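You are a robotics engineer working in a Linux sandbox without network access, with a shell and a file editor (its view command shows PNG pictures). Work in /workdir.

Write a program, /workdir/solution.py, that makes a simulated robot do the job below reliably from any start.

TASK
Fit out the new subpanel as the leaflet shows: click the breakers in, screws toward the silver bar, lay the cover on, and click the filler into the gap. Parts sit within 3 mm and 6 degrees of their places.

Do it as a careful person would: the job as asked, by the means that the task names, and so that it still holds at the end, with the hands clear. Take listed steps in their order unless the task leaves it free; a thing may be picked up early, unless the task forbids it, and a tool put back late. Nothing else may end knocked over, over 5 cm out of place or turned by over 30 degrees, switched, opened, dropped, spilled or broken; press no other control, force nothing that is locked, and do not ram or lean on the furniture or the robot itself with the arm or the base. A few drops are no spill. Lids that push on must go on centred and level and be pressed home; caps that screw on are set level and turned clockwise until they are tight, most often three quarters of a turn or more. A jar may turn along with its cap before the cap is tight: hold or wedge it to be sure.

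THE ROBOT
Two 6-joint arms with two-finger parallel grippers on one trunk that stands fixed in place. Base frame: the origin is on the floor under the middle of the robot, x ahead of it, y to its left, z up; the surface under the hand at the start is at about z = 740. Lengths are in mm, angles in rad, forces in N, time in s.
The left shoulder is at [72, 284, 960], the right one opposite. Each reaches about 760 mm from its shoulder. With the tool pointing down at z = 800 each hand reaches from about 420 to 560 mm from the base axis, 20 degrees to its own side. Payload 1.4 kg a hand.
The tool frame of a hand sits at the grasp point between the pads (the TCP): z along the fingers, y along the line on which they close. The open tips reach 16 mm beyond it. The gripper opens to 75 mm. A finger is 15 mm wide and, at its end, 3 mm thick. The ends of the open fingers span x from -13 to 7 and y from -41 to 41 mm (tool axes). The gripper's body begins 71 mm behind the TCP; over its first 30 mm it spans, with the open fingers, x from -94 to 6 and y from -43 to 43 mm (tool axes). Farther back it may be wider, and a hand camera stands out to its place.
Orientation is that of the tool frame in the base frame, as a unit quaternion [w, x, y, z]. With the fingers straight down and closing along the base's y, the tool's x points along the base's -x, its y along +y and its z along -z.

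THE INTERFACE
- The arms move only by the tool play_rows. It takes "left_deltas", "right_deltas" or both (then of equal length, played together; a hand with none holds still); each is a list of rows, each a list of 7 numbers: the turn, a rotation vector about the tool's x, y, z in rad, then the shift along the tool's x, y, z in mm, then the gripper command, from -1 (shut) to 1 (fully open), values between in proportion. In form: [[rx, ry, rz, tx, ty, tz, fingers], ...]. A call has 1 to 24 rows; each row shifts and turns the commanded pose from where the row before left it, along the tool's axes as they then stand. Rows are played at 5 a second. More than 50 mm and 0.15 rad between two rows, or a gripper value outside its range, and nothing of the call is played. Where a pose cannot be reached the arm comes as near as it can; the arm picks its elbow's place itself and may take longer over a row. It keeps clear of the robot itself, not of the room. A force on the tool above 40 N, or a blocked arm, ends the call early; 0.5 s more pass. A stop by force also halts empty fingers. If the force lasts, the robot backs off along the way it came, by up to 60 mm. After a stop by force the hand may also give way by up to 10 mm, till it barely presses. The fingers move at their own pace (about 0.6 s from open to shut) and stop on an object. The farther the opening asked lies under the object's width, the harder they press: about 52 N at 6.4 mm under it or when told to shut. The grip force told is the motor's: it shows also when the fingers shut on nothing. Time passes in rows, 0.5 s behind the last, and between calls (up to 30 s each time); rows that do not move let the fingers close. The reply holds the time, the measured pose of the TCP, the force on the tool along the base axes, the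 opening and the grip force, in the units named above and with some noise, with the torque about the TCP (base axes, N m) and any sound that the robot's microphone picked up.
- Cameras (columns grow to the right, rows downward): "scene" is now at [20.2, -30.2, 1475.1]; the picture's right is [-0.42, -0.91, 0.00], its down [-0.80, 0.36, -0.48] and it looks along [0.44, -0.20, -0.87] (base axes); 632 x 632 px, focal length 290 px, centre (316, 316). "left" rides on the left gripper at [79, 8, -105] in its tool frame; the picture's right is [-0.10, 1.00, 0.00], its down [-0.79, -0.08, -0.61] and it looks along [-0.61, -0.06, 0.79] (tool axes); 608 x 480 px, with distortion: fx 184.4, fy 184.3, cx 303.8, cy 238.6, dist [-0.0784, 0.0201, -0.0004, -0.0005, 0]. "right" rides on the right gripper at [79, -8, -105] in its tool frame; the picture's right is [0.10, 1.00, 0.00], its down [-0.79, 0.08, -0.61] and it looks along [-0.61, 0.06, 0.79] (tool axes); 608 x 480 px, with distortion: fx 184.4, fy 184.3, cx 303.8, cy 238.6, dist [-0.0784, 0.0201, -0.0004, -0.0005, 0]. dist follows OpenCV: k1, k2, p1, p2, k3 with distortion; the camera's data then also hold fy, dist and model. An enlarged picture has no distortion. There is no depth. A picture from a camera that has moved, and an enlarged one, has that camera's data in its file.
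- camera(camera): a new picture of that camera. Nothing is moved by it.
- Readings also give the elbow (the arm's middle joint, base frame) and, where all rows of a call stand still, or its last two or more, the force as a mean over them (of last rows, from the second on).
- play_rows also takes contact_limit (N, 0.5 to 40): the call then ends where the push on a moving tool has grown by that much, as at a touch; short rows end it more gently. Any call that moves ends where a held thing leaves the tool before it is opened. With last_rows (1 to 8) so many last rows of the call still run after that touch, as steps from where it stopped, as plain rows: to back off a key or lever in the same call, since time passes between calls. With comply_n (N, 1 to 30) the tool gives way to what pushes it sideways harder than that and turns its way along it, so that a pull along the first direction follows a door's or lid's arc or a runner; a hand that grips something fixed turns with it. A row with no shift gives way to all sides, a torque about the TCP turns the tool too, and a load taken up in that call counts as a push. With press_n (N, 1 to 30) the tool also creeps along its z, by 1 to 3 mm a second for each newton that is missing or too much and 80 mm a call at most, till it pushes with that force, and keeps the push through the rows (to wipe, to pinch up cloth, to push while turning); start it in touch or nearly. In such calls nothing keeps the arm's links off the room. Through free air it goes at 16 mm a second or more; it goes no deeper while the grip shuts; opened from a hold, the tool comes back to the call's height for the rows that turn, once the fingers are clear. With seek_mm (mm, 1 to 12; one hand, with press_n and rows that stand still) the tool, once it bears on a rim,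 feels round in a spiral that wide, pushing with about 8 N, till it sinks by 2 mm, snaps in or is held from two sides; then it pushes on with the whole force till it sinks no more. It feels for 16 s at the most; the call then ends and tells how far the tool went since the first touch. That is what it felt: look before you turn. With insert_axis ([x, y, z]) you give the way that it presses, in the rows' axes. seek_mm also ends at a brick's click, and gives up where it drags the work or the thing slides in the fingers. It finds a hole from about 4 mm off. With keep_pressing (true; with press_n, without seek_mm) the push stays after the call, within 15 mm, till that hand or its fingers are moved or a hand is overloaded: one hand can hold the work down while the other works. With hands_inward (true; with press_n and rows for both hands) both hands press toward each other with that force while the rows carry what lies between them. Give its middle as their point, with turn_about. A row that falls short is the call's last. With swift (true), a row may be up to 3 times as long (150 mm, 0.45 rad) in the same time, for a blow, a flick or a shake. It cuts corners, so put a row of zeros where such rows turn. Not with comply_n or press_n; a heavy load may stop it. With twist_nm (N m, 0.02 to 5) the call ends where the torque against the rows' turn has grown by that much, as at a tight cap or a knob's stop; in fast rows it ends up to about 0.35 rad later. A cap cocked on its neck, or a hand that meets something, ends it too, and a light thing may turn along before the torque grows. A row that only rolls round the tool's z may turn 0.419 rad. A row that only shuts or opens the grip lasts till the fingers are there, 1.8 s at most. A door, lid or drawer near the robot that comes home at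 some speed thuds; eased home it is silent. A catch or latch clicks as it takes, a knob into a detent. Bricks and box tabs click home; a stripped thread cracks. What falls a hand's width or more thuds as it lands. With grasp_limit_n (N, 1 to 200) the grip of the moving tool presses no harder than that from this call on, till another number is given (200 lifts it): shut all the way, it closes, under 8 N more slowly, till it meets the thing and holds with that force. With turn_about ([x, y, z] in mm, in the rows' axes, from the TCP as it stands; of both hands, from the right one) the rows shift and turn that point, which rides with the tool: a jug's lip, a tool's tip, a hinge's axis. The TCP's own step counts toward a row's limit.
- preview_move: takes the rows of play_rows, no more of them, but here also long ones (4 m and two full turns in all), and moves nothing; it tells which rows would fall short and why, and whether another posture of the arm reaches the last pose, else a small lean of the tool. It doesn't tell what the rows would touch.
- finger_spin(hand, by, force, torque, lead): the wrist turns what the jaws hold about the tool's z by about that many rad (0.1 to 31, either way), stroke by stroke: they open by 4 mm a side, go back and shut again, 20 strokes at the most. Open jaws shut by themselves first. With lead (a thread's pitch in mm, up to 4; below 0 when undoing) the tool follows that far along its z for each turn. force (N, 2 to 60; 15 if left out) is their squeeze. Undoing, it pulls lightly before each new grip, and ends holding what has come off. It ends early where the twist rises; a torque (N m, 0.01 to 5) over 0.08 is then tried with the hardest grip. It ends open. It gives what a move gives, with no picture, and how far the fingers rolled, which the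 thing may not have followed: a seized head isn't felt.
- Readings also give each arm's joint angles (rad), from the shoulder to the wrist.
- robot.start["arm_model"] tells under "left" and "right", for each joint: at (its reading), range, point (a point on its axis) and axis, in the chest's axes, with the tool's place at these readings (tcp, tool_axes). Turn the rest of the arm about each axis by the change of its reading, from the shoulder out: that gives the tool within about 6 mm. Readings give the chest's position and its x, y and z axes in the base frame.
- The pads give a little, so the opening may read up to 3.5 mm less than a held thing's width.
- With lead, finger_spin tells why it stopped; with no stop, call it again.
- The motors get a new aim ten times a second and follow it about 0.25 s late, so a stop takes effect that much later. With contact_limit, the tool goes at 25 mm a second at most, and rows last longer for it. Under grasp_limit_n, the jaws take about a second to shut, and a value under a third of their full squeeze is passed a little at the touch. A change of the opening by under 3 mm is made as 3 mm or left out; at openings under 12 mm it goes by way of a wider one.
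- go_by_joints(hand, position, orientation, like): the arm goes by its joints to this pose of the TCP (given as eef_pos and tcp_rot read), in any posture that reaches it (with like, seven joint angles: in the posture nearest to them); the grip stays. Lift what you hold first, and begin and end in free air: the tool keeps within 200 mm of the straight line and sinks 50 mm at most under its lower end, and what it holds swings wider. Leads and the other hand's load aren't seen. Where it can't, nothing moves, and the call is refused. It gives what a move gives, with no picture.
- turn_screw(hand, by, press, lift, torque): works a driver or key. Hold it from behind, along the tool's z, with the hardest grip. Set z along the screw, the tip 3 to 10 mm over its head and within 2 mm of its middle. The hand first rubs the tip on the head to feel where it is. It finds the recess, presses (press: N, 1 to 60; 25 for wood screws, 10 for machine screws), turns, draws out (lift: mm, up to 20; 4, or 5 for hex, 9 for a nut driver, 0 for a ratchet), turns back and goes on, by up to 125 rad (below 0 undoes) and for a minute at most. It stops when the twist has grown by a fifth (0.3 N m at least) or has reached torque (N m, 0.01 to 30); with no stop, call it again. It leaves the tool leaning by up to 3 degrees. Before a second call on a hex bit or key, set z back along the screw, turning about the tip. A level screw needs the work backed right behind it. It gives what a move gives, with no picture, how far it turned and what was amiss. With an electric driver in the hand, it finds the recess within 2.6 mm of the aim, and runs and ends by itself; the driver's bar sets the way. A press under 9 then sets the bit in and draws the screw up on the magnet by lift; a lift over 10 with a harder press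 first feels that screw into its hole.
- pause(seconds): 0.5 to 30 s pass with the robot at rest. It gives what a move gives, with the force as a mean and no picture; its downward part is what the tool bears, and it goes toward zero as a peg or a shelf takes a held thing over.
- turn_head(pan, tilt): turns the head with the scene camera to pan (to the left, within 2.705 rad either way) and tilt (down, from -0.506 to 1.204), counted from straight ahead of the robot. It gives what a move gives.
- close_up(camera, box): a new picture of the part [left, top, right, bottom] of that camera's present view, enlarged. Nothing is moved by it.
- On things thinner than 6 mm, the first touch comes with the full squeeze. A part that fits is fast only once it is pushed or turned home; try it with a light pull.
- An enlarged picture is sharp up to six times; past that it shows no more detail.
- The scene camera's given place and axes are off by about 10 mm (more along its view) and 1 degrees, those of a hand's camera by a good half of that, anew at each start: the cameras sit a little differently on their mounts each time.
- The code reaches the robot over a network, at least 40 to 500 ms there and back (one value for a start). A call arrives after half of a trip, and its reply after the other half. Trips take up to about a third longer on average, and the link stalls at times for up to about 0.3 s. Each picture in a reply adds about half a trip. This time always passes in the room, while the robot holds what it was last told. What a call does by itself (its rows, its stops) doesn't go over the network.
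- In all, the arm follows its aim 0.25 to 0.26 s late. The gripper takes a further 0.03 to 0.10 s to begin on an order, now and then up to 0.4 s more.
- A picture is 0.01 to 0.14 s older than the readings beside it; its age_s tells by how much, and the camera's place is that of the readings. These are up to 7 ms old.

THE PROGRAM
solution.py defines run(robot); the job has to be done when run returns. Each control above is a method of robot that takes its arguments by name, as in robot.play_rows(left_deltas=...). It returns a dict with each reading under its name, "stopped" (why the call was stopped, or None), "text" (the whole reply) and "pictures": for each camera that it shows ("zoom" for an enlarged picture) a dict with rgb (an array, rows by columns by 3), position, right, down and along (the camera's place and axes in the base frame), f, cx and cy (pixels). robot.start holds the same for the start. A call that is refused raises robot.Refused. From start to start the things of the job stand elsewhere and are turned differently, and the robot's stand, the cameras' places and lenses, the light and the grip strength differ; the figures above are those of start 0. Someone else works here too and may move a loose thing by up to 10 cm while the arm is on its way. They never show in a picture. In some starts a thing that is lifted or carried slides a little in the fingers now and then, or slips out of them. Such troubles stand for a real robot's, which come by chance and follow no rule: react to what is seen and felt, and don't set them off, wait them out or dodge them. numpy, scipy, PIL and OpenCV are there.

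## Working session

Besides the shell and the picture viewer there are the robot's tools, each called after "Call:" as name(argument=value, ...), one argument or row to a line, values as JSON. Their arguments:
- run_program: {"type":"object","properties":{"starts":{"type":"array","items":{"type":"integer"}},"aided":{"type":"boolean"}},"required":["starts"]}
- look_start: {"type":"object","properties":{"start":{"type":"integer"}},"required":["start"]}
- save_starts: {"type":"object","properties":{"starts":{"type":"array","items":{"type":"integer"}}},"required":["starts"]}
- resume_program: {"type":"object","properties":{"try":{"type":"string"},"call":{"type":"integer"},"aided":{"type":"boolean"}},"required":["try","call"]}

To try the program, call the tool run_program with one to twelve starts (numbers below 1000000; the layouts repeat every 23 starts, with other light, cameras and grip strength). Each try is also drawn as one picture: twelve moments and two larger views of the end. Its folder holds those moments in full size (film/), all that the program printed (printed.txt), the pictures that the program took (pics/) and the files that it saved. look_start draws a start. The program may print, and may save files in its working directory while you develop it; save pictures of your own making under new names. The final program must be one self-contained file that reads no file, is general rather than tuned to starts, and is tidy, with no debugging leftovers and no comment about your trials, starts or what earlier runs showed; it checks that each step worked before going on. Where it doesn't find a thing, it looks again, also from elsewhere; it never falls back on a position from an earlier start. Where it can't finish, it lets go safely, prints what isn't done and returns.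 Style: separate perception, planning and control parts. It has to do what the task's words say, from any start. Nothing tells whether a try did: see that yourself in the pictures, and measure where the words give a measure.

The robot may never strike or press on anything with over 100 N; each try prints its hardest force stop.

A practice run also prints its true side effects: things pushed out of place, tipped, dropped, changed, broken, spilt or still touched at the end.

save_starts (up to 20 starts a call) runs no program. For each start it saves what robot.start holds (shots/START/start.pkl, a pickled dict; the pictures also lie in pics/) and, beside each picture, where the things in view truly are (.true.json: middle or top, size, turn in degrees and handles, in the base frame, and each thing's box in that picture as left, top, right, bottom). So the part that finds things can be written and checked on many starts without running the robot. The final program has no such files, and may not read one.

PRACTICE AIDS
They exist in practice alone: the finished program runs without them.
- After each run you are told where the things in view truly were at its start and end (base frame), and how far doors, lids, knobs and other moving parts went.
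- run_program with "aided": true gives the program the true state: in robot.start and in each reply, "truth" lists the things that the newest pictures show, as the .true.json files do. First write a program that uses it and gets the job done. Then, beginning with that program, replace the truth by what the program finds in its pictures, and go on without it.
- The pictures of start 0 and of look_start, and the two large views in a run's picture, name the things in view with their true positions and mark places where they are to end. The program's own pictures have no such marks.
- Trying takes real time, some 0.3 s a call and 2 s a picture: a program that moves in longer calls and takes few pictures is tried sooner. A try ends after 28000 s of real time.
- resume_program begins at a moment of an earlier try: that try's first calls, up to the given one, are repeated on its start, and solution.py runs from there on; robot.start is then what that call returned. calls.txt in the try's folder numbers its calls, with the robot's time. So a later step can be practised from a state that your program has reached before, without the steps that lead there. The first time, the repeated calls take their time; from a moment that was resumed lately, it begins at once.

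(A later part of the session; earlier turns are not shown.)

```bash
cd /workdir && cat src/o_job.py
```

```text
# ======================================================================================
# The job
# ======================================================================================

class Job:
    TRIES_PER_STEP, SETBACKS_IN_ALL = 7, 36
    SEARCH_POINTS = cells((650, 370), (-150, 150, -450, 450))

    def __init__(self, robot):
        self.link, belief = Link(robot), Belief()
        self.head, self.arms = Head(self.link, belief), [Arm(self.link, belief, side) for side in ("left", "right")]
        self.site = Site(belief, self.arms)
        self.eyes = Eyes(belief, self.site.things)
        self.hands = Hands(self.link, self.site, self.eyes)
        self.stale, self.setbacks, self.tries = True, 0, 0
        self.record, self.uncovered_record, self.panel_judged, self.slots = None, None, None, []

    def missing(self):
        held = [arm.load for arm in self.arms]
        return [t for t in self.site.things if t.anchor is None and t not in held]

    def fallen(self):
        return [t for t in self.site.placed() if t.astray]

    def viewer(self, point):
        """Bring the handiest hand's camera to bear on a point. Gives its arm, or None if neither can see it."""
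        for arm in sorted(self.arms, key=lambda a: (a.load is not None, np.linalg.norm(point - a.kin.base))):
            if self.hands.lookout(arm, point) is not None:
                if arm.load is not None:
                    self.put_away(arm)
                self.hands.view(arm, point)
                return arm
        return None

    def search(self, survey):
        """Find the small things that are missing, and check doubtful finds from close by."""
        missing = self.missing()
        doubtful = survey.find_small(missing)
        for thing in doubtful if self.tries < 2 else [t for t in missing if t.anchor is not None]:
            arm = self.viewer(thing.middle)
            if arm is None or self.eyes.look(arm, thing, least=0.53) is None:
                thing.lose()

    def look_near(self, point):
        """Search round a point of the table with a hand's camera."""
        point = np.r_[point[:2], TABLE]
        arm = self.viewer(point)
        if arm is not None:
            self.search(Survey.of_spot(self.eyes, arm, point))

    def look_for_fallen(self, thing, plan):
        """Search for a thing that does not lie flat on the table, where a plan view differs from the one on record."""
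        site = self.site
        change = Change(self.record, Record(plan, site.placed()), site.panel)
        seats = [site.panel.T @ seat @ end for part, seat in site.seats() if part.shape is thing.shape
                 for end in (np.eye(4), HALF_TURN)]
        for spot in change.spots(thing.lost_near, thing.shape.size):
            self.park_hands()
            picture = self.head.close_up(padded(spot[None], thing.shape.size))
            solids = self.eyes.screens(self.head, picture, thing)
            finds = Hunt(picture, change, spot, thing, solids, site.room_to_lie(thing)).finds(seats)
            if finds:
                thing.put(finds[0][1], astray=True)
                arm = self.viewer(thing.middle)
                if arm is not None:
                    if thing is not site.cover:
                        self.eyes.look(arm, site.panel)
                    view = self.eyes.choose(arm, thing, finds)
                    if view and self.eyes.look(self.head, thing, picture) and self.eyes.look(arm, thing, view):
                        return
                thing.lose()

    def park_hands(self):
        """Take the hands out of the head's view. A load that leaves no way for that is set down first."""
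        swing = (80, 80, 100)[self.tries % 3]
        for arm in self.arms:
            try:
                self.hands.park(arm, swing)
            except Setback:
                if arm.load is None:
                    raise
                self.put_away(arm)
                self.hands.park(arm, swing)

    def read_leaflet(self):
        """Learn what goes in each slot: with the head's camera, or else with a hand's."""
        leaflet = self.site.leaflet
        drawing = padded(apply(leaflet.T, DRAWING), 15)
        plan = read_plan(self.head.close_up(drawing), leaflet.T)
        arm = None if plan else self.viewer(drawing.mean(0))
        if arm is not None and self.eyes.look(arm, leaflet):
            plan = read_plan(self.eyes.shoot(arm, drawing, 15), leaflet.T)
        if not plan:
            leaflet.lose(leaflet.middle)
            raise Setback("cannot read the leaflet")
        self.site.take_plan(plan)

    def doubt_cover(self):
        """If no covered panel is to be seen, the cover has come off its seat and has to be found anew."""
        self.site.panel.put(self.record.states[self.site.panel][1], 5, 3)
        self.site.detach_latest()
        self.record = self.uncovered_record
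        raise Setback("the cover is off its seat")

    def look_round(self):
        """Take the hands out of the way and find out where everything is."""
        site = self.site
        lost = lambda: [t for t in self.missing() if t.lost_near is not None]
        self.park_hands()
        survey = Survey.of_table(self.eyes, self.head, self.arms)
        for thing in site.placed():
            thing.loosen(4, 3)
            hidden = thing is site.panel and site.cover in lost() + self.fallen()
            if not survey.confirm(thing) and not hidden:
                thing.lose(thing.middle)
        sheets = sheet_places(self.head.overview(), site.leaflet.shape) if site.leaflet in self.missing() else []
        for T in sheets[:1]:
            survey.erase(apply(T, site.leaflet.shape.corners))
        for thing in (site.panel, site.cover):
            if thing in self.missing():
                survey.find_large(thing)
        if site.panel in self.missing() and site.latest() is site.cover:
            self.doubt_cover()
        survey.find_leaflet(site.leaflet, sheets)
        if site.cover in lost() and site.panel.anchor is not None and self.record:
            self.look_for_fallen(site.cover, survey.view)
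        if not {site.leaflet, site.panel, site.cover} & {*self.missing()}:
            if not site.plan:
                self.read_leaflet()
            self.search(survey)
            for thing in lost() if self.record else ():
                self.look_for_fallen(thing, survey.view)
            for point in [t.lost_near for t in lost()] + self.SEARCH_POINTS:
                if self.missing():
                    self.look_near(point)
        if lost() or {site.leaflet, site.panel, site.cover} & {*self.missing()}:
            raise Setback("not found: " + ", ".join(t.kind for t in self.missing()))
        if not self.fallen():
            self.record = Record(survey.view, site.placed())
            if not site.taken(COVER_SEAT):
                self.uncovered_record = self.record
        self.stale = False

    def attempt(self, step, *arguments):
        """Do a step, with a new look at the table after each setback. Gives whether it was done."""
        for self.tries in range(self.TRIES_PER_STEP):
            if self.setbacks >= self.SETBACKS_IN_ALL:
                break
            try:
                if self.stale:
                    self.look_round()
                step(*arguments)
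                return True
            except Setback as setback:
                print("Setback:", setback)
                self.stale, self.setbacks = True, self.setbacks + 1
        return False

    def prepare(self):
        for arm in self.arms:
            self.hands.calibrate(arm)
        self.site.mark_spots()

    def shove(self, thing, wish):
        """Slide a thing one stroke, if any helps, and note how well it follows a finger that presses on its top."""
        plan, start = self.site.push_for(thing, wish), thing.middle
        if plan is None:
            return False
        arm, face, tools, expected = plan
        if self.hands.push(thing, arm, face.drags, tools, expected) and face.on_top:
            share = np.linalg.norm(thing.middle - start) / np.linalg.norm(apply(expected, thing.shape.middle) - start)
            self.site.top_grip = np.clip(share ** 2, 0.05, 0.5)
        return True

    def put_away(self, arm, keep_free=()):
        """Set the load down at the handiest free place: flat if the hold allows, else so that it tips flat."""
        site, part = self.site, arm.load
        router, obstacles = site.router(part), site.obstacles(more=keep_free)
        steps = router.route(router.holding(arm), np.zeros(len(router.holds)), obstacles, 1)[1]
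        if steps:
            return self.hands.set_down(arm, steps[0][1])
        place = None if part is site.cover else site.leaning_place(arm, part, arm.grasp, arm.hold, obstacles)[1]
        if place is None:
            raise Setback(f"no place to set the {part.kind} down")
        self.hands.let_down(arm, place)
        self.look_near(part.lost_near)
        if part.anchor is None:
            self.look_round()

    def take_up(self, parts, goal, keep_free=(), set_downs=0):
        """Pick up the handiest of some like parts, or else slide one to where it is handier."""
        site, router, plans = self.site, self.site.router(parts[0]), []
        parts = [p for p in parts if p.anchor is not None]
        if not parts:
            raise Setback("the next part is not to be seen")
        for part in parts:
            among = [part.astray or not grasp.makeshift for _, grasp in router.holds]
            start = router.costs_at(part.T, site.obstacles_beside(part), among=among)
            cost, steps = router.route(start, goal, site.obstacles(part, more=keep_free), set_downs)
            if steps:
                plans.append((cost, *router.holds[steps[0][0]], part))
            elif site.lies_oddly(part):
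                plans.append((*site.odd_hold(part), part))
        cost, arm, grasp, part = min(plans, key=lambda plan: plan[0], default=(np.inf, None, None, None))
        if np.isfinite(cost):
            return self.hands.pick(arm, part, grasp)
        wishes = {p: site.toward_hands(p) for p in parts if not p.astray}
        if not any(self.shove(p, wishes[p]) for p in sorted(wishes, key=lambda p: wishes[p](p.T[None])[0])):
            for part in set(parts) - set(wishes):
                part.lose(part.middle)
            raise Setback(f"cannot get a good hold of the {parts[0].kind}")

    def fetch(self, kind, seat):
        """Get a part of some kind into a hold that suits a seat, and fallen ones out of the way. Gives the arm."""
        site = self.site
        for _ in range(30):
            self.make_panel_handy()
            if not (self.fallen() or self.hands.holder() or self.record.shows(site.panel)):
                self.look_round()
            site.sort_breakers()
            parts, target, arm = site.loose(kind), site.panel.T @ seat, self.hands.holder()
            router, fallen = site.router(parts[0]), self.fallen()
            goal = router.costs_at(target, site.obstacles(*fallen), 80 if isinstance(parts[0], Breaker) else 55)
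            if arm is None:
                if fallen and fallen[0] not in parts:
                    self.take_up(fallen[:1], np.zeros(len(site.router(fallen[0]).holds)), set_downs=1)
                else:
                    self.take_up(fallen[:1] or parts, goal)
                continue
            steps = []
            if arm.load in parts and not fallen:
                direct = workable(arm, site.obstacles(), target @ inv(arm.hold), arm.grasp.width + 6)
                steps = router.route(router.holding(arm), goal, site.obstacles(), 0 if direct else 1)[1]
            if not steps:
                self.put_away(arm)
            elif steps[0][1] is None:
                return arm
            else:
                self.hands.set_down(arm, steps[0][1])
        raise Setback(f"cannot get a good hold of the {kind}")

    def make_panel_handy(self):
        """Slide the panel to where its seats are in easy reach, unless it still stands as it was left."""
        site = self.site
        if self.panel_judged is not None and np.all(np.less(gap(self.panel_judged, site.panel.T), (25, 8))):
            return
        goal = site.handy_panel_pose()
        for _ in range(20):
            if gap(goal, site.panel.T)[0] < 18:
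                break
            lane, things = site.in_the_way(goal)
            arm = self.hands.holder()
            if arm is not None:
                self.put_away(arm, lane)
            elif things:
                self.take_up(things[:1], np.zeros(len(site.router(things[0]).holds)), lane, 1)
            elif not self.shove(site.panel, site.toward_pose(goal)):
                break
        self.panel_judged = site.panel.T

    def press_again(self, part, seat):
        router = self.site.router(part)
        costs = router.costs_at(self.site.panel.T @ seat, self.site.obstacles_round(seat))
        if np.isfinite(costs).any():
            self.hands.press_again(*router.holds[costs.argmin()], seat)

    def fit(self, kind, seat, stages, catch=0.0, bias=(0.0, 0.0)):
        """Bring a part to its seat. If it does not go in, it is set down, to be picked up afresh."""
        if not self.site.taken(seat):
            arm = self.fetch(kind, seat)
            if not self.hands.install(arm, seat, stages, catch, bias):
                self.put_away(arm)
                raise Setback(f"the {kind} does not go into its seat")

    def fit_breaker(self, slot):
        away = sum(np.sign(slot - other) for other in self.site.filled() if abs(other - slot) < 1.6)
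        stages = [(4 * away, 85), (4 * away, 42), (2.5 * away, 16), (1.2 * away, 0)]
        self.fit(self.site.plan[slot], breaker_seat(slot), stages, catch=8.0)

    def secure(self):
        """If fewer clicks hold than there should be, press the parts again, the latest first."""
        clicked = [(part, seat) for part, seat in self.site.seated if part is not self.site.cover]
        for part, seat in reversed(clicked):
            if self.link.clicks < len(clicked) and (part is self.site.filler or self.site.cover in self.site.things):
                self.press_again(part, seat)
        self.link.clicks = len(clicked)

    def lay_cover(self):
        self.fit("cover", COVER_SEAT, [(0, 56), (0, 37), (0, 18), (0, 0)])

    def fit_filler(self):
        self.lay_cover()
        stages = [(0, 52), (0, 24), (0, 13), (0, 0)]
        self.fit("filler", filler_seat(self.site.gap_slot), stages, catch=5.5, bias=(0.8, 3.2))

    def clear_hands(self):
        arm = self.hands.holder()
        if arm is not None:
            self.put_away(arm)
        for arm in self.arms:
            self.hands.park(arm)

    def choose_order(self):
        self.slots = self.site.slot_order()

    def assemble(self):
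        site = self.site
        if not self.attempt(self.prepare):
            return
        self.attempt(self.make_panel_handy)
        self.attempt(self.choose_order)
        for slot in 2 * self.slots:
            if slot not in site.filled() and self.attempt(self.fit_breaker, slot):
                self.attempt(self.secure)
        if len(site.filled()) == len(site.plan) and self.attempt(self.lay_cover) and self.attempt(self.fit_filler):
            self.attempt(self.secure)

    def undone(self):
        site = self.site
        breakers = [f"the {kind} breaker in slot {int(slot)}"
                    for slot, kind in site.plan.items() if slot not in site.filled()]
        others = [f"the {part.kind}" for part in (site.cover, site.filler) if part in site.things]
        return (breakers if site.plan else ["all breakers"]) + others

    def run(self):
        self.assemble()
        self.stale, self.setbacks = False, 0
        self.attempt(self.clear_hands)
        undone = ", ".join(self.undone())
        print(f"Not done, still to go in: {undone}." if undone else "The subpanel is fitted out.")


def run(robot):
    Job(robot).run()
```

```bash
cd /workdir && cat src/m_site.py src/g_robot.py
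```

```text
# ======================================================================================
# Planning: the things on the table, and what to do with them next
# ======================================================================================

# The hands keep off the robot's own stand, and out of the room beyond the table.
BOUNDS = [Block((-200, 160), sym(420), (0, 900)), Block((950, 1100), sym(1500), (0, 2000))]
COVER_SEAT = pose(None, [0, 0, 60.0])


def breaker_seat(slot):
    return pose(None, [slot_x(slot), SLOT_LINE, SLOT_FLOOR - 0.8])


def filler_seat(slot):
    return pose(None, [slot_x(slot), SLOT_LINE + 0.25, 71.3])


class Site:
    """The things of the job. A part that is in its seat becomes a piece of the panel."""

    def __init__(self, belief, arms):
        self.belief, self.arms = belief, arms
        self.leaflet, self.panel = Thing(belief, "leaflet", leaflet_shape()), Thing(belief, "panel", panel_shape())
        self.cover, self.filler = Thing(belief, "cover", cover_shape()), Filler(belief, "filler", filler_shape())
        self.things = [self.leaflet, self.panel, self.cover, self.filler]
        self.plan, self.gap_slot, self.seated = {}, None, []
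        self.routers, self.all_holds, self.spots, self.top_grip = {}, {}, None, 0.5

    def take_plan(self, plan):
        """Note what goes in each slot, and so which breakers there are to find."""
        single, double = breaker_shape(12.6), breaker_shape(25.2)
        self.gap_slot = next(slot for slot, kind in plan.items() if kind == "filler")
        self.plan = {slot: kind for slot, kind in plan.items() if kind != "filler"}
        for kind in self.plan.values():
            self.things.append(Breaker(self.belief, kind, double if kind == "double" else single))

    def placed(self):
        return [t for t in self.things if t.anchor is not None]

    def loose(self, kind):
        return [t for t in self.things if t.kind == kind]

    def loose_breakers(self):
        return [t for t in self.things if isinstance(t, Breaker)]

    def sort_breakers(self):
        """Deal the kinds out anew among the loose breakers, by all that has been seen of them."""
        breakers = self.loose_breakers()
        costs = np.reshape([b.misfits[other.kind] + 1e3 * (b.shape is not other.shape) - 0.1 * (b is other)
                            for b in breakers for other in breakers], (len(breakers),) * 2)
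        for breaker, kind in zip(breakers, [breakers[k].kind for k in linear_sum_assignment(costs)[1]]):
            breaker.kind = kind

    def attach(self, part, seat):
        self.things.remove(part)
        self.seated.append((part, seat))
        self.panel.shape = self.panel.shape.joined(part.shape, seat)

    def latest(self):
        return self.seated[-1][0] if self.seated else None

    def detach_latest(self):
        """Count the part that went in last as lost near the panel."""
        part, _ = self.seated.pop()
        self.things.append(part)
        self.panel.shape = panel_shape()
        for other, seat in self.seated:
            self.panel.shape = self.panel.shape.joined(other.shape, seat)
        part.lose(self.panel.middle)

    def taken(self, seat):
        return any(np.allclose(seat, other) for _, other in self.seated)

    def filled(self):
        return [slot for slot in self.plan if self.taken(breaker_seat(slot))]

    def obstacles(self, *but, more=()):
        blocks = [b.moved(T) for t, T in ((t, t.T) for t in self.placed() if t not in but) for b in t.shape.blocks]
        return Obstacles([*blocks, *more, *BOUNDS])

    def obstacles_beside(self, part):
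        """The obstacles to picking a part up. What a fallen one lies on cannot reach up into it, so it gets leeway."""
        blocks = [b.moved(t.T) for t in self.placed() if t is not part for b in t.shape.blocks]
        leeway = pose(None, -EZ * part.astray * (25.0 if part is self.cover else 2.5))
        return Obstacles([*(b.moved(leeway) for b in blocks), *BOUNDS])

    def obstacles_round(self, seat):
        """The obstacles without the part in a seat."""
        blocks = [b.moved(self.panel.T) for b in self.panel.shape.blocks if not np.allclose(b.frame, seat)]
        return self.obstacles(self.panel, more=blocks)

    def room_to_lie(self, part):
        """A measure of the room that a part has at a stack of poses. The panel's fins go into a breaker."""
        blocks = [b.moved(self.panel.T) for b in self.panel.shape.blocks if b.half[0] > HALF_FIN + 0.1]
        obstacles, body = self.obstacles(self.panel, more=blocks), filled(part.shape, 20)
        return lambda poses: obstacles.room(poses, body)

    def mark_spots(self):
        """Spots for setting things down: in easy reach, and between things that stand on the table."""
        y = np.concatenate([t.corners[:, 1] for t in self.placed()])
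        grid = np.array(list(itertools.product(range(270, 586, 45), np.arange(y.min() + 60, y.max() - 80, 45))))
        reach = np.min([np.linalg.norm(grid - arm.kin.base[:2], axis=1) for arm in self.arms], 0)
        self.spots = grid[reach < 540]

    def router(self, part):
        if part.shape not in self.routers:
            rests = [UPRIGHT, ON_SIDE, ON_SIDE.T] if isinstance(part, Breaker) else [UPRIGHT]
            grasps = {"cover": cover_grasps, "filler": filler_grasps}.get(part.kind, breaker_grasps)(part.shape)
            self.routers[part.shape] = Router(self.arms, part.shape, grasps, rests, self.spots)
        return self.routers[part.shape]

    def odd_hold(self, part):
        """For a part that lies in an odd way: the cost, arm and grasp of the best hold to lift it and tip it flat."""
        if part.shape not in self.all_holds:
            grasps = (odd_breaker_grasps if isinstance(part, Breaker) else odd_filler_grasps)(part.shape)
            self.all_holds[part.shape] = Holds(self.arms, self.router(part).grasps + grasps)
        holds, obstacles = self.all_holds[part.shape], self.obstacles(part)
        costs = holds.costs_at(part.T, self.obstacles_beside(part))
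        options = [(3 * cost + self.leaning_place(arm, part, grasp, inv(grasp.T), obstacles, 2)[0], arm, grasp)
                   for cost, (arm, grasp) in zip(costs, holds.holds) if np.isfinite(cost)]
        return min(options, key=lambda option: option[0], default=(np.inf, None, None))

    def leaning_place(self, arm, part, grasp, hold, obstacles, spots=15):
        """The cost and the pose on the table from which a held part best tips into a usual way of lying."""
        room = obstacles.clearance(np.insert(self.spots, 2, TABLE + 30, 1)[:, None], 0.0, cap=120, table=False)
        away = np.abs(np.linalg.norm(self.spots - arm.kin.base[:2], axis=1) - 400)
        best, edge = (np.inf, None), brink(self.spots, self.spots)
        ups = (POSTURES @ hold[:3, :3])[:, 2]
        rests = tipped(part.shape, ups)
        usual = np.maximum(rests[:, 2], np.abs(rests[:, 0]) if isinstance(part, Breaker) else -1)
        angles = np.arccos(np.minimum([usual, np.sum(ups * rests, 1)], 1))
        tipping = 3 * angles[0] + 2.5 * angles[1] + 4 * POSTURES[:, 2, 1] ** 2
        for k in np.argsort(0.3 * away + 100 * edge - room)[:spots]:
            turns = rot_z(heading(self.spots[k] - arm.kin.base[:2])) @ POSTURES @ hold[:3, :3]
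            places = np.array([resting(part.shape, R, self.spots[k]) for R in turns])
            tools = places @ inv(hold)
            costs = tipping + strain(arm, tools) + crowding(arm, obstacles, tools, grasp)
            cost = costs.min() + shortfall(room[k], 55, 110) + edge[k]
            if cost < best[0]:
                best = (cost, places[costs.argmin()])
        return best

    def lies_oddly(self, part):
        usual = part.T[2, 2] > 0.9 or isinstance(part, Breaker) and abs(part.T[2, 0]) > 0.9
        return part is not self.cover and (part.astray or not usual)

    def seats(self):
        """The seats that are still free, each with a part for it."""
        seats = [(kind, breaker_seat(slot)) for slot, kind in self.plan.items()]
        seats += [("cover", COVER_SEAT), ("filler", filler_seat(self.gap_slot))]
        return [(self.loose(kind)[0], seat) for kind, seat in seats if not self.taken(seat)]

    def handy_panel_pose(self):
        """Where the panel should stand so that every seat is in easy reach."""
        steps = np.array([(x, y, 0) for x in range(0, -161, -20) for y in (0, -30, 30)])
        places = shifted(np.tile(self.panel.T, (len(steps), 1, 1)), steps)
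        worst = np.zeros(len(places))
        for part, seat in self.seats():
            costs = [strain(arm, places @ seat @ grasp.T, 80) + grasp.penalty + 2 * (1 + grasp.T[2, 2])
                     for arm, grasp in self.router(part).holds if grasp.T[2, 2] < -0.8]
            worst = np.maximum(worst, np.minimum(np.min(costs, 0), 5))
        distance = np.linalg.norm(steps, axis=1)
        return places[np.argmin(worst + 0.004 * distance + 0.3 * (distance > 0))]

    def slot_order(self):
        """The slots from one end of the row to the other, whichever way leaves the hands more room."""
        def cost(order):
            total, before = 0.0, []
            for slot in order:
                part, T = self.loose(self.plan[slot])[0], self.panel.T @ breaker_seat(slot)
                obstacles = self.obstacles(*self.loose_breakers(), more=before)
                total += min(self.router(part).costs_at(T, obstacles, 80).min(), 9)
                before = before + [b.moved(T) for b in part.shape.blocks]
            return total
        return min(sorted(self.plan), sorted(self.plan, reverse=True), key=cost)

    def in_the_way(self, goal):
        """The lane that the panel sweeps on its way to a goal, and the loose things in it."""
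        X, Y = np.abs(self.panel.shape.corners).max(0)[:2] + 12
        lane = [Block(sym(X), sym(Y), (0, 60), frame=blend(self.panel.T, goal, t)) for t in (0.25, 0.5, 0.75, 1)]
        things = [t for t in self.placed() if t not in (self.panel, self.leaflet)]
        body = filled(self.panel.shape, 10)
        way = np.array([blend(self.panel.T, goal, t) for t in np.linspace(0, 1, 9)])
        rooms = [Obstacles([b.moved(t.T) for b in t.shape.blocks]).room(way, body, table=False) for t in things]
        return lane, [t for t, room in zip(things, rooms) if room.min() < min(room[0] - 1, 14)]

    def clear_to_slide(self, thing):
        """Tells at which of a stack of poses a thing keeps off the others, or is no closer to them than now."""
        body = filled(thing.shape)
        others = [Obstacles([b.moved(t.T) for b in t.shape.blocks]) for t in self.placed() if t is not thing]
        rooms = lambda poses: np.array([other.room(poses, body, table=False) for other in others])
        least = np.minimum(rooms(thing.T[None]) - 0.5, 8)
        return lambda poses: (rooms(poses) > least).all(0)

    def push_for(self, thing, wish):
        """The plan of the best push for a thing, or None."""
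        blocks, length = thing.shape.blocks, {"panel": 130, "cover": 90, "filler": 30}.get(thing.kind, 50)
        if thing is self.panel:
            blocks = blocks[:4]
        faces = faces_of(thing, blocks, 16 if thing is self.panel else 14)
        others, clear = self.obstacles(thing), self.clear_to_slide(thing)
        return plan_push(self.arms, thing, faces, others, clear, wish, length, self.top_grip)

    def toward_hands(self, part):
        """A wish for a thing to lie nearer to an arm and in the open; of the cover, one end of its window first."""
        radius, obstacles = np.linalg.norm(np.ptp(part.corners, axis=0)[:2]) / 2.8, self.obstacles(part)
        base = min((a.kin.base[:2] for a in self.arms), key=lambda b: np.linalg.norm(part.middle[:2] - b))
        ends = np.array([[x, SLOT_LINE, 0, 1] for x in sym(130)]).T
        low, high = self.spots.min(0), self.spots.max(0)

        def wish(poses):
            middles = (poses @ np.r_[part.shape.middle, 1])[:, :2]
            reach = np.linalg.norm(middles - base, axis=1)
            room = obstacles.room(poses, np.array([[*part.shape.middle, radius]]), cap=70, table=False)
            outside = np.linalg.norm(middles - np.clip(middles, low, high + [300, 0]), axis=1)
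            cost = np.abs(reach - np.clip(reach, 330, 430)) + 0.5 * (70 - room) + outside
            if part is self.cover:
                cost += 2 * np.maximum(np.linalg.norm((poses @ ends)[:, :2] - base[:, None], axis=1).min(1) - 540, 0)
            return cost
        return wish

    def toward_pose(self, goal):
        def wish(poses):
            turn = np.linalg.norm(poses[:, :3, 0] - goal[:3, 0], axis=1)
            return np.linalg.norm(poses[:, :3, 3] - goal[:3, 3], axis=1) + 120 * turn
        return wish
# ======================================================================================
# Control: the link to the robot and its arms
# ======================================================================================

class Setback(Exception):
    """A step went otherwise than planned, so the table has to be looked over again."""


class Link:
    """Makes the calls, keeps the newest readings and counts the catches heard to take and to let go."""

    def __init__(self, robot):
        self.robot, self.last, self.clicks = robot, dict(robot.start), 0

    def call(self, name, **arguments):
        try:
            reply = getattr(self.robot, name)(**arguments)
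        except self.robot.Refused as refusal:
            raise Setback(f"{name} was refused: {refusal}") from None
        self.last.update(reply)
        heard = " ".join(line for line in reply["text"].splitlines() if line.startswith("heard"))
        self.clicks += heard.count("snap") - heard.count("pop")
        return reply

    def picture(self, camera, box=None):
        if box is None:
            return View(self.call("camera", camera=camera)["pictures"][camera])
        return View(self.call("close_up", camera=camera, box=[float(b) for b in box])["pictures"]["zoom"])


class Head:
    """The scene camera, whose true place is learnt along with the rest."""

    def __init__(self, link, belief):
        self.link, self.belief = link, belief
        self.part = belief.add(np.r_[10, 10, 14, np.radians([1, 1, 1])])

    def tiles(self):
        self.link.call("turn_head", pan=-0.15, tilt=0.95)
        return [self.link.picture("scene", [left, top, left + 170, top + 170])
                for top in (178, 332) for left in (0, 154, 308, 462)]

    def overview(self):
        view = self.link.picture("scene")
        self.aim(view)
        return view

    def close_up(self, points):
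        whole = self.overview()
        view = self.link.picture("scene", zoom_box(whole, apply(inv(whole.T), points), 1 / 6))
        self.aim(view)
        return view

    def aim(self, view):
        self.position = view.told[:3, 3]
        view.T = nudged(view.told, self.belief.mean[self.part], self.position)

    def errors(self, pivot):
        return transport(pivot - self.position)

    def screens(self, view, but):
        return NO_SOLIDS


class Arm:
    """One arm. Poses are true ones; the errors of its readings are learnt from its camera."""

    OFFSETS = np.radians([0.5, 0.5, 0.8, 2.2, 2.0, 2.0])
    SAG = np.radians([0, 0.5, 1.0, 4.0, 4.0, 0]) / 1000
    BASE = np.array([10.0, 8.0, 4.0])
    LOCAL = np.r_[2.5, 2.5, 2.5, np.radians([0.7, 0.7, 0.7])]
    SOFTNESS = np.array([3.5, 3.3, 2.2, 30, 28, 80]) * 1e-6

    def __init__(self, link, belief, side):
        self.link, self.belief, self.side = link, belief, side
        self.kin = Kinematics(link.last["arm_model"][side], np.array(link.last["chest position"]))
        self.lens = View(link.last["pictures"][side])
        self.mount_told = self.mount = inv(self.reading()) @ self.lens.told
        self.part = belief.add(np.r_[self.OFFSETS, self.SAG, self.BASE, self.LOCAL],
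                               np.r_[np.zeros(6), self.SAG, np.zeros(9)])
        self.last_seen = self.joints()
        self.opening, self.load, self.grasp, self.hold = OPEN, None, None, None

    def read(self, key):
        return self.link.last[f"{self.side}_{key}"]

    def reading(self):
        w, x, y, z = self.read("tcp_rot")
        return pose(Rotation.from_quat([x, y, z, w]).as_matrix(), self.read("eef_pos"))

    def joints(self):
        return np.array(self.read("joint angles"))[Kinematics.JOINTS]

    def error_matrix(self, q, T):
        """The tool's twist for each unknown: joint offsets, sag, the arm's place and a local rest."""
        J = self.kin.jacobian(q)
        lever = -(transport(T[:3, :3] @ [-38, 0, -120]) @ J)[2]
        return np.hstack([J, J * lever, np.eye(6, 3), np.eye(6) * self.memory(q)])

    def memory(self, q):
        return np.exp(-np.linalg.norm(q - self.last_seen))

    def errors(self, pivot):
        T = self.reading()
        return transport(pivot - T[:3, 3]) @ self.error_matrix(self.joints(), T)

    def corrected(self, T, q):
        return nudged(T, self.error_matrix(q, T) @ self.belief.mean[self.part], T[:3, 3])

    def pose(self):
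        return self.corrected(self.reading(), self.joints())

    def order_for(self, T):
        """The reading at which the tool is truly at T."""
        order = T
        for _ in range(3):
            order = T @ inv(self.corrected(order, self.kin.inverse(order[None])[0][0])) @ order
        return order

    def base_shift(self):
        return self.belief.mean[self.part[12:15]]

    def solve(self, poses):
        """True joint angles, spare reach, spare turn and skeleton for a stack of poses."""
        q, reach, skeleton = self.kin.inverse(shifted(poses, -self.base_shift()))
        turn = np.minimum(self.kin.spare_turn(q), self.kin.spare_turn(q - self.belief.mean[self.part[:6]]))
        return q, reach, turn, skeleton + self.base_shift()

    def place(self, q):
        return shifted(self.kin.forward(q), self.base_shift())

    def snapshot(self, box=None):
        view = self.link.picture(self.side, box)
        q = self.joints()
        self.belief.fade(self.part[15:], self.memory(q), self.LOCAL)
        self.last_seen = q
        view.tool_told = view.told @ inv(self.mount_told)
        self.aim(view)
        return view

    def aim(self, view):
        """Put the newest picture's camera where it is now believed to be."""
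        view.tool = self.corrected(view.tool_told, self.last_seen)
        view.T = view.tool @ self.mount

    def screens(self, view, but):
        """The solids of the hand and its load."""
        solids = moved_solids(hand_solids(self.read("finger_gap")), view.tool)
        if self.load is None or self.load is but:
            return solids
        return np.concatenate([solids, moved_solids(self.load.shape.solids, view.tool @ self.hold, 1.0)])

    def grip_value(self):
        return float(np.clip(2 * self.opening / OPEN - 1, -1, 1))

    def rows(self, poses, step=40.0, turn=7.0):
        rows, A = [], self.reading()
        for T in poses:
            start, goal = A, self.order_for(T)
            distance, angle = gap(start, goal)
            count = max(1, int(np.ceil(max(distance / step, angle / turn))))
            for k in range(count):
                B = blend(start, goal, (k + 1) / count)
                move, A = inv(A) @ B, B
                rows.append([*rotvec(move[:3, :3]).tolist(), *move[:3, 3].tolist(), self.grip_value()])
        return rows

    def play(self, rows, **options):
        """Play rows. Gives whether they ended early at a touch."""
        while rows:
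            stopped = self.link.call("play_rows", **{f"{self.side}_deltas": rows[:24]}, **options)["stopped"] or ""
            rows = rows[24:]
            if self.load and ("left the tool" in stopped or self.read("finger_gap") < self.grasp.narrowest - 0.5):
                lost, self.load, self.opening = self.load, None, self.grasp.opening
                lost.lose(self.pose()[:3, 3])
                for _ in range(2):
                    self.link.call("play_rows", **{f"{self.side}_deltas": [[0.0] * 6 + [self.grip_value()]] * 3})
                raise Setback(f"the {lost.kind} slipped out of the fingers")
            if "as much as was asked" in stopped:
                return True
            if stopped:
                raise Setback(f"the {self.side} arm was held up")
        return False

    def still(self, count):
        self.play([[0.0] * 6 + [self.grip_value()]] * count)

    def follow(self, poses, step=40.0, turn=7.0, **options):
        return self.play(self.rows(poses, step, turn), **options)

    def shift(self, vector, step=12.0):
        self.follow([shifted(self.pose(), vector)], step)

    def settle(self, T, shift=0.6, turn=0.5, tries=3):
        """Make up what is left to a pose, but do not lean on a thing in the way. Gives whether the way was free."""
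        for _ in range(tries):
            distance, angle = gap(self.pose(), T)
            if distance < shift and angle < turn:
                break
            self.follow([T], 12)
            short = (self.pose() - T)[:3, 3]
            if np.linalg.norm(short) > max(0.6 * distance, 2.5) and unit(short) @ self.read("force") > 10:
                return False
        return True

    def feel_down(self, T, near=6.0, beyond=0.0):
        """Go down to a pose, the last part in short steps, till the tool is held up. Gives the height left."""
        height = lambda: self.pose()[2, 3] - T[2, 3]
        free = np.clip(self.read("force")[2], -2, 1)
        if height() > near + 4:
            self.follow([raised(T, near)], 5, contact_limit=22)
        for _ in range(30):
            if self.read("force")[2] > free + 7.5 or height() < 1 - beyond:
                break
            self.follow([raised(T, max(height() - 3.5, -beyond))])
        return height()

    def bear(self, force):
        """Change the command toward a push straight down through the load, and no other force or torque."""
        T, J = self.pose(), self.kin.jacobian(self.joints())
        lever = np.zeros(3) if self.load is None else T[:3, :3] @ apply(self.hold, self.load.shape.middle)
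        wanted = force * np.r_[EZ, np.cross(lever, EZ)]
        felt = np.r_[self.read("force"), 1000 * np.array(self.read("wrist_torque"))]
        self.follow([nudged(T, 0.8 * J @ (self.SOFTNESS * (J.T @ (felt - wanted))), T[:3, 3])], 15, 3)

    def relax(self):
        """Take all push away, so that the tool does not spring when it lets go."""
        self.bear(0)
        for _ in range(4):
            self.bear(-1)
            if abs(self.read("force")[2] + 1) < 2:
                break

    def set_opening(self, opening):
        self.opening = opening
        self.still(3)
```

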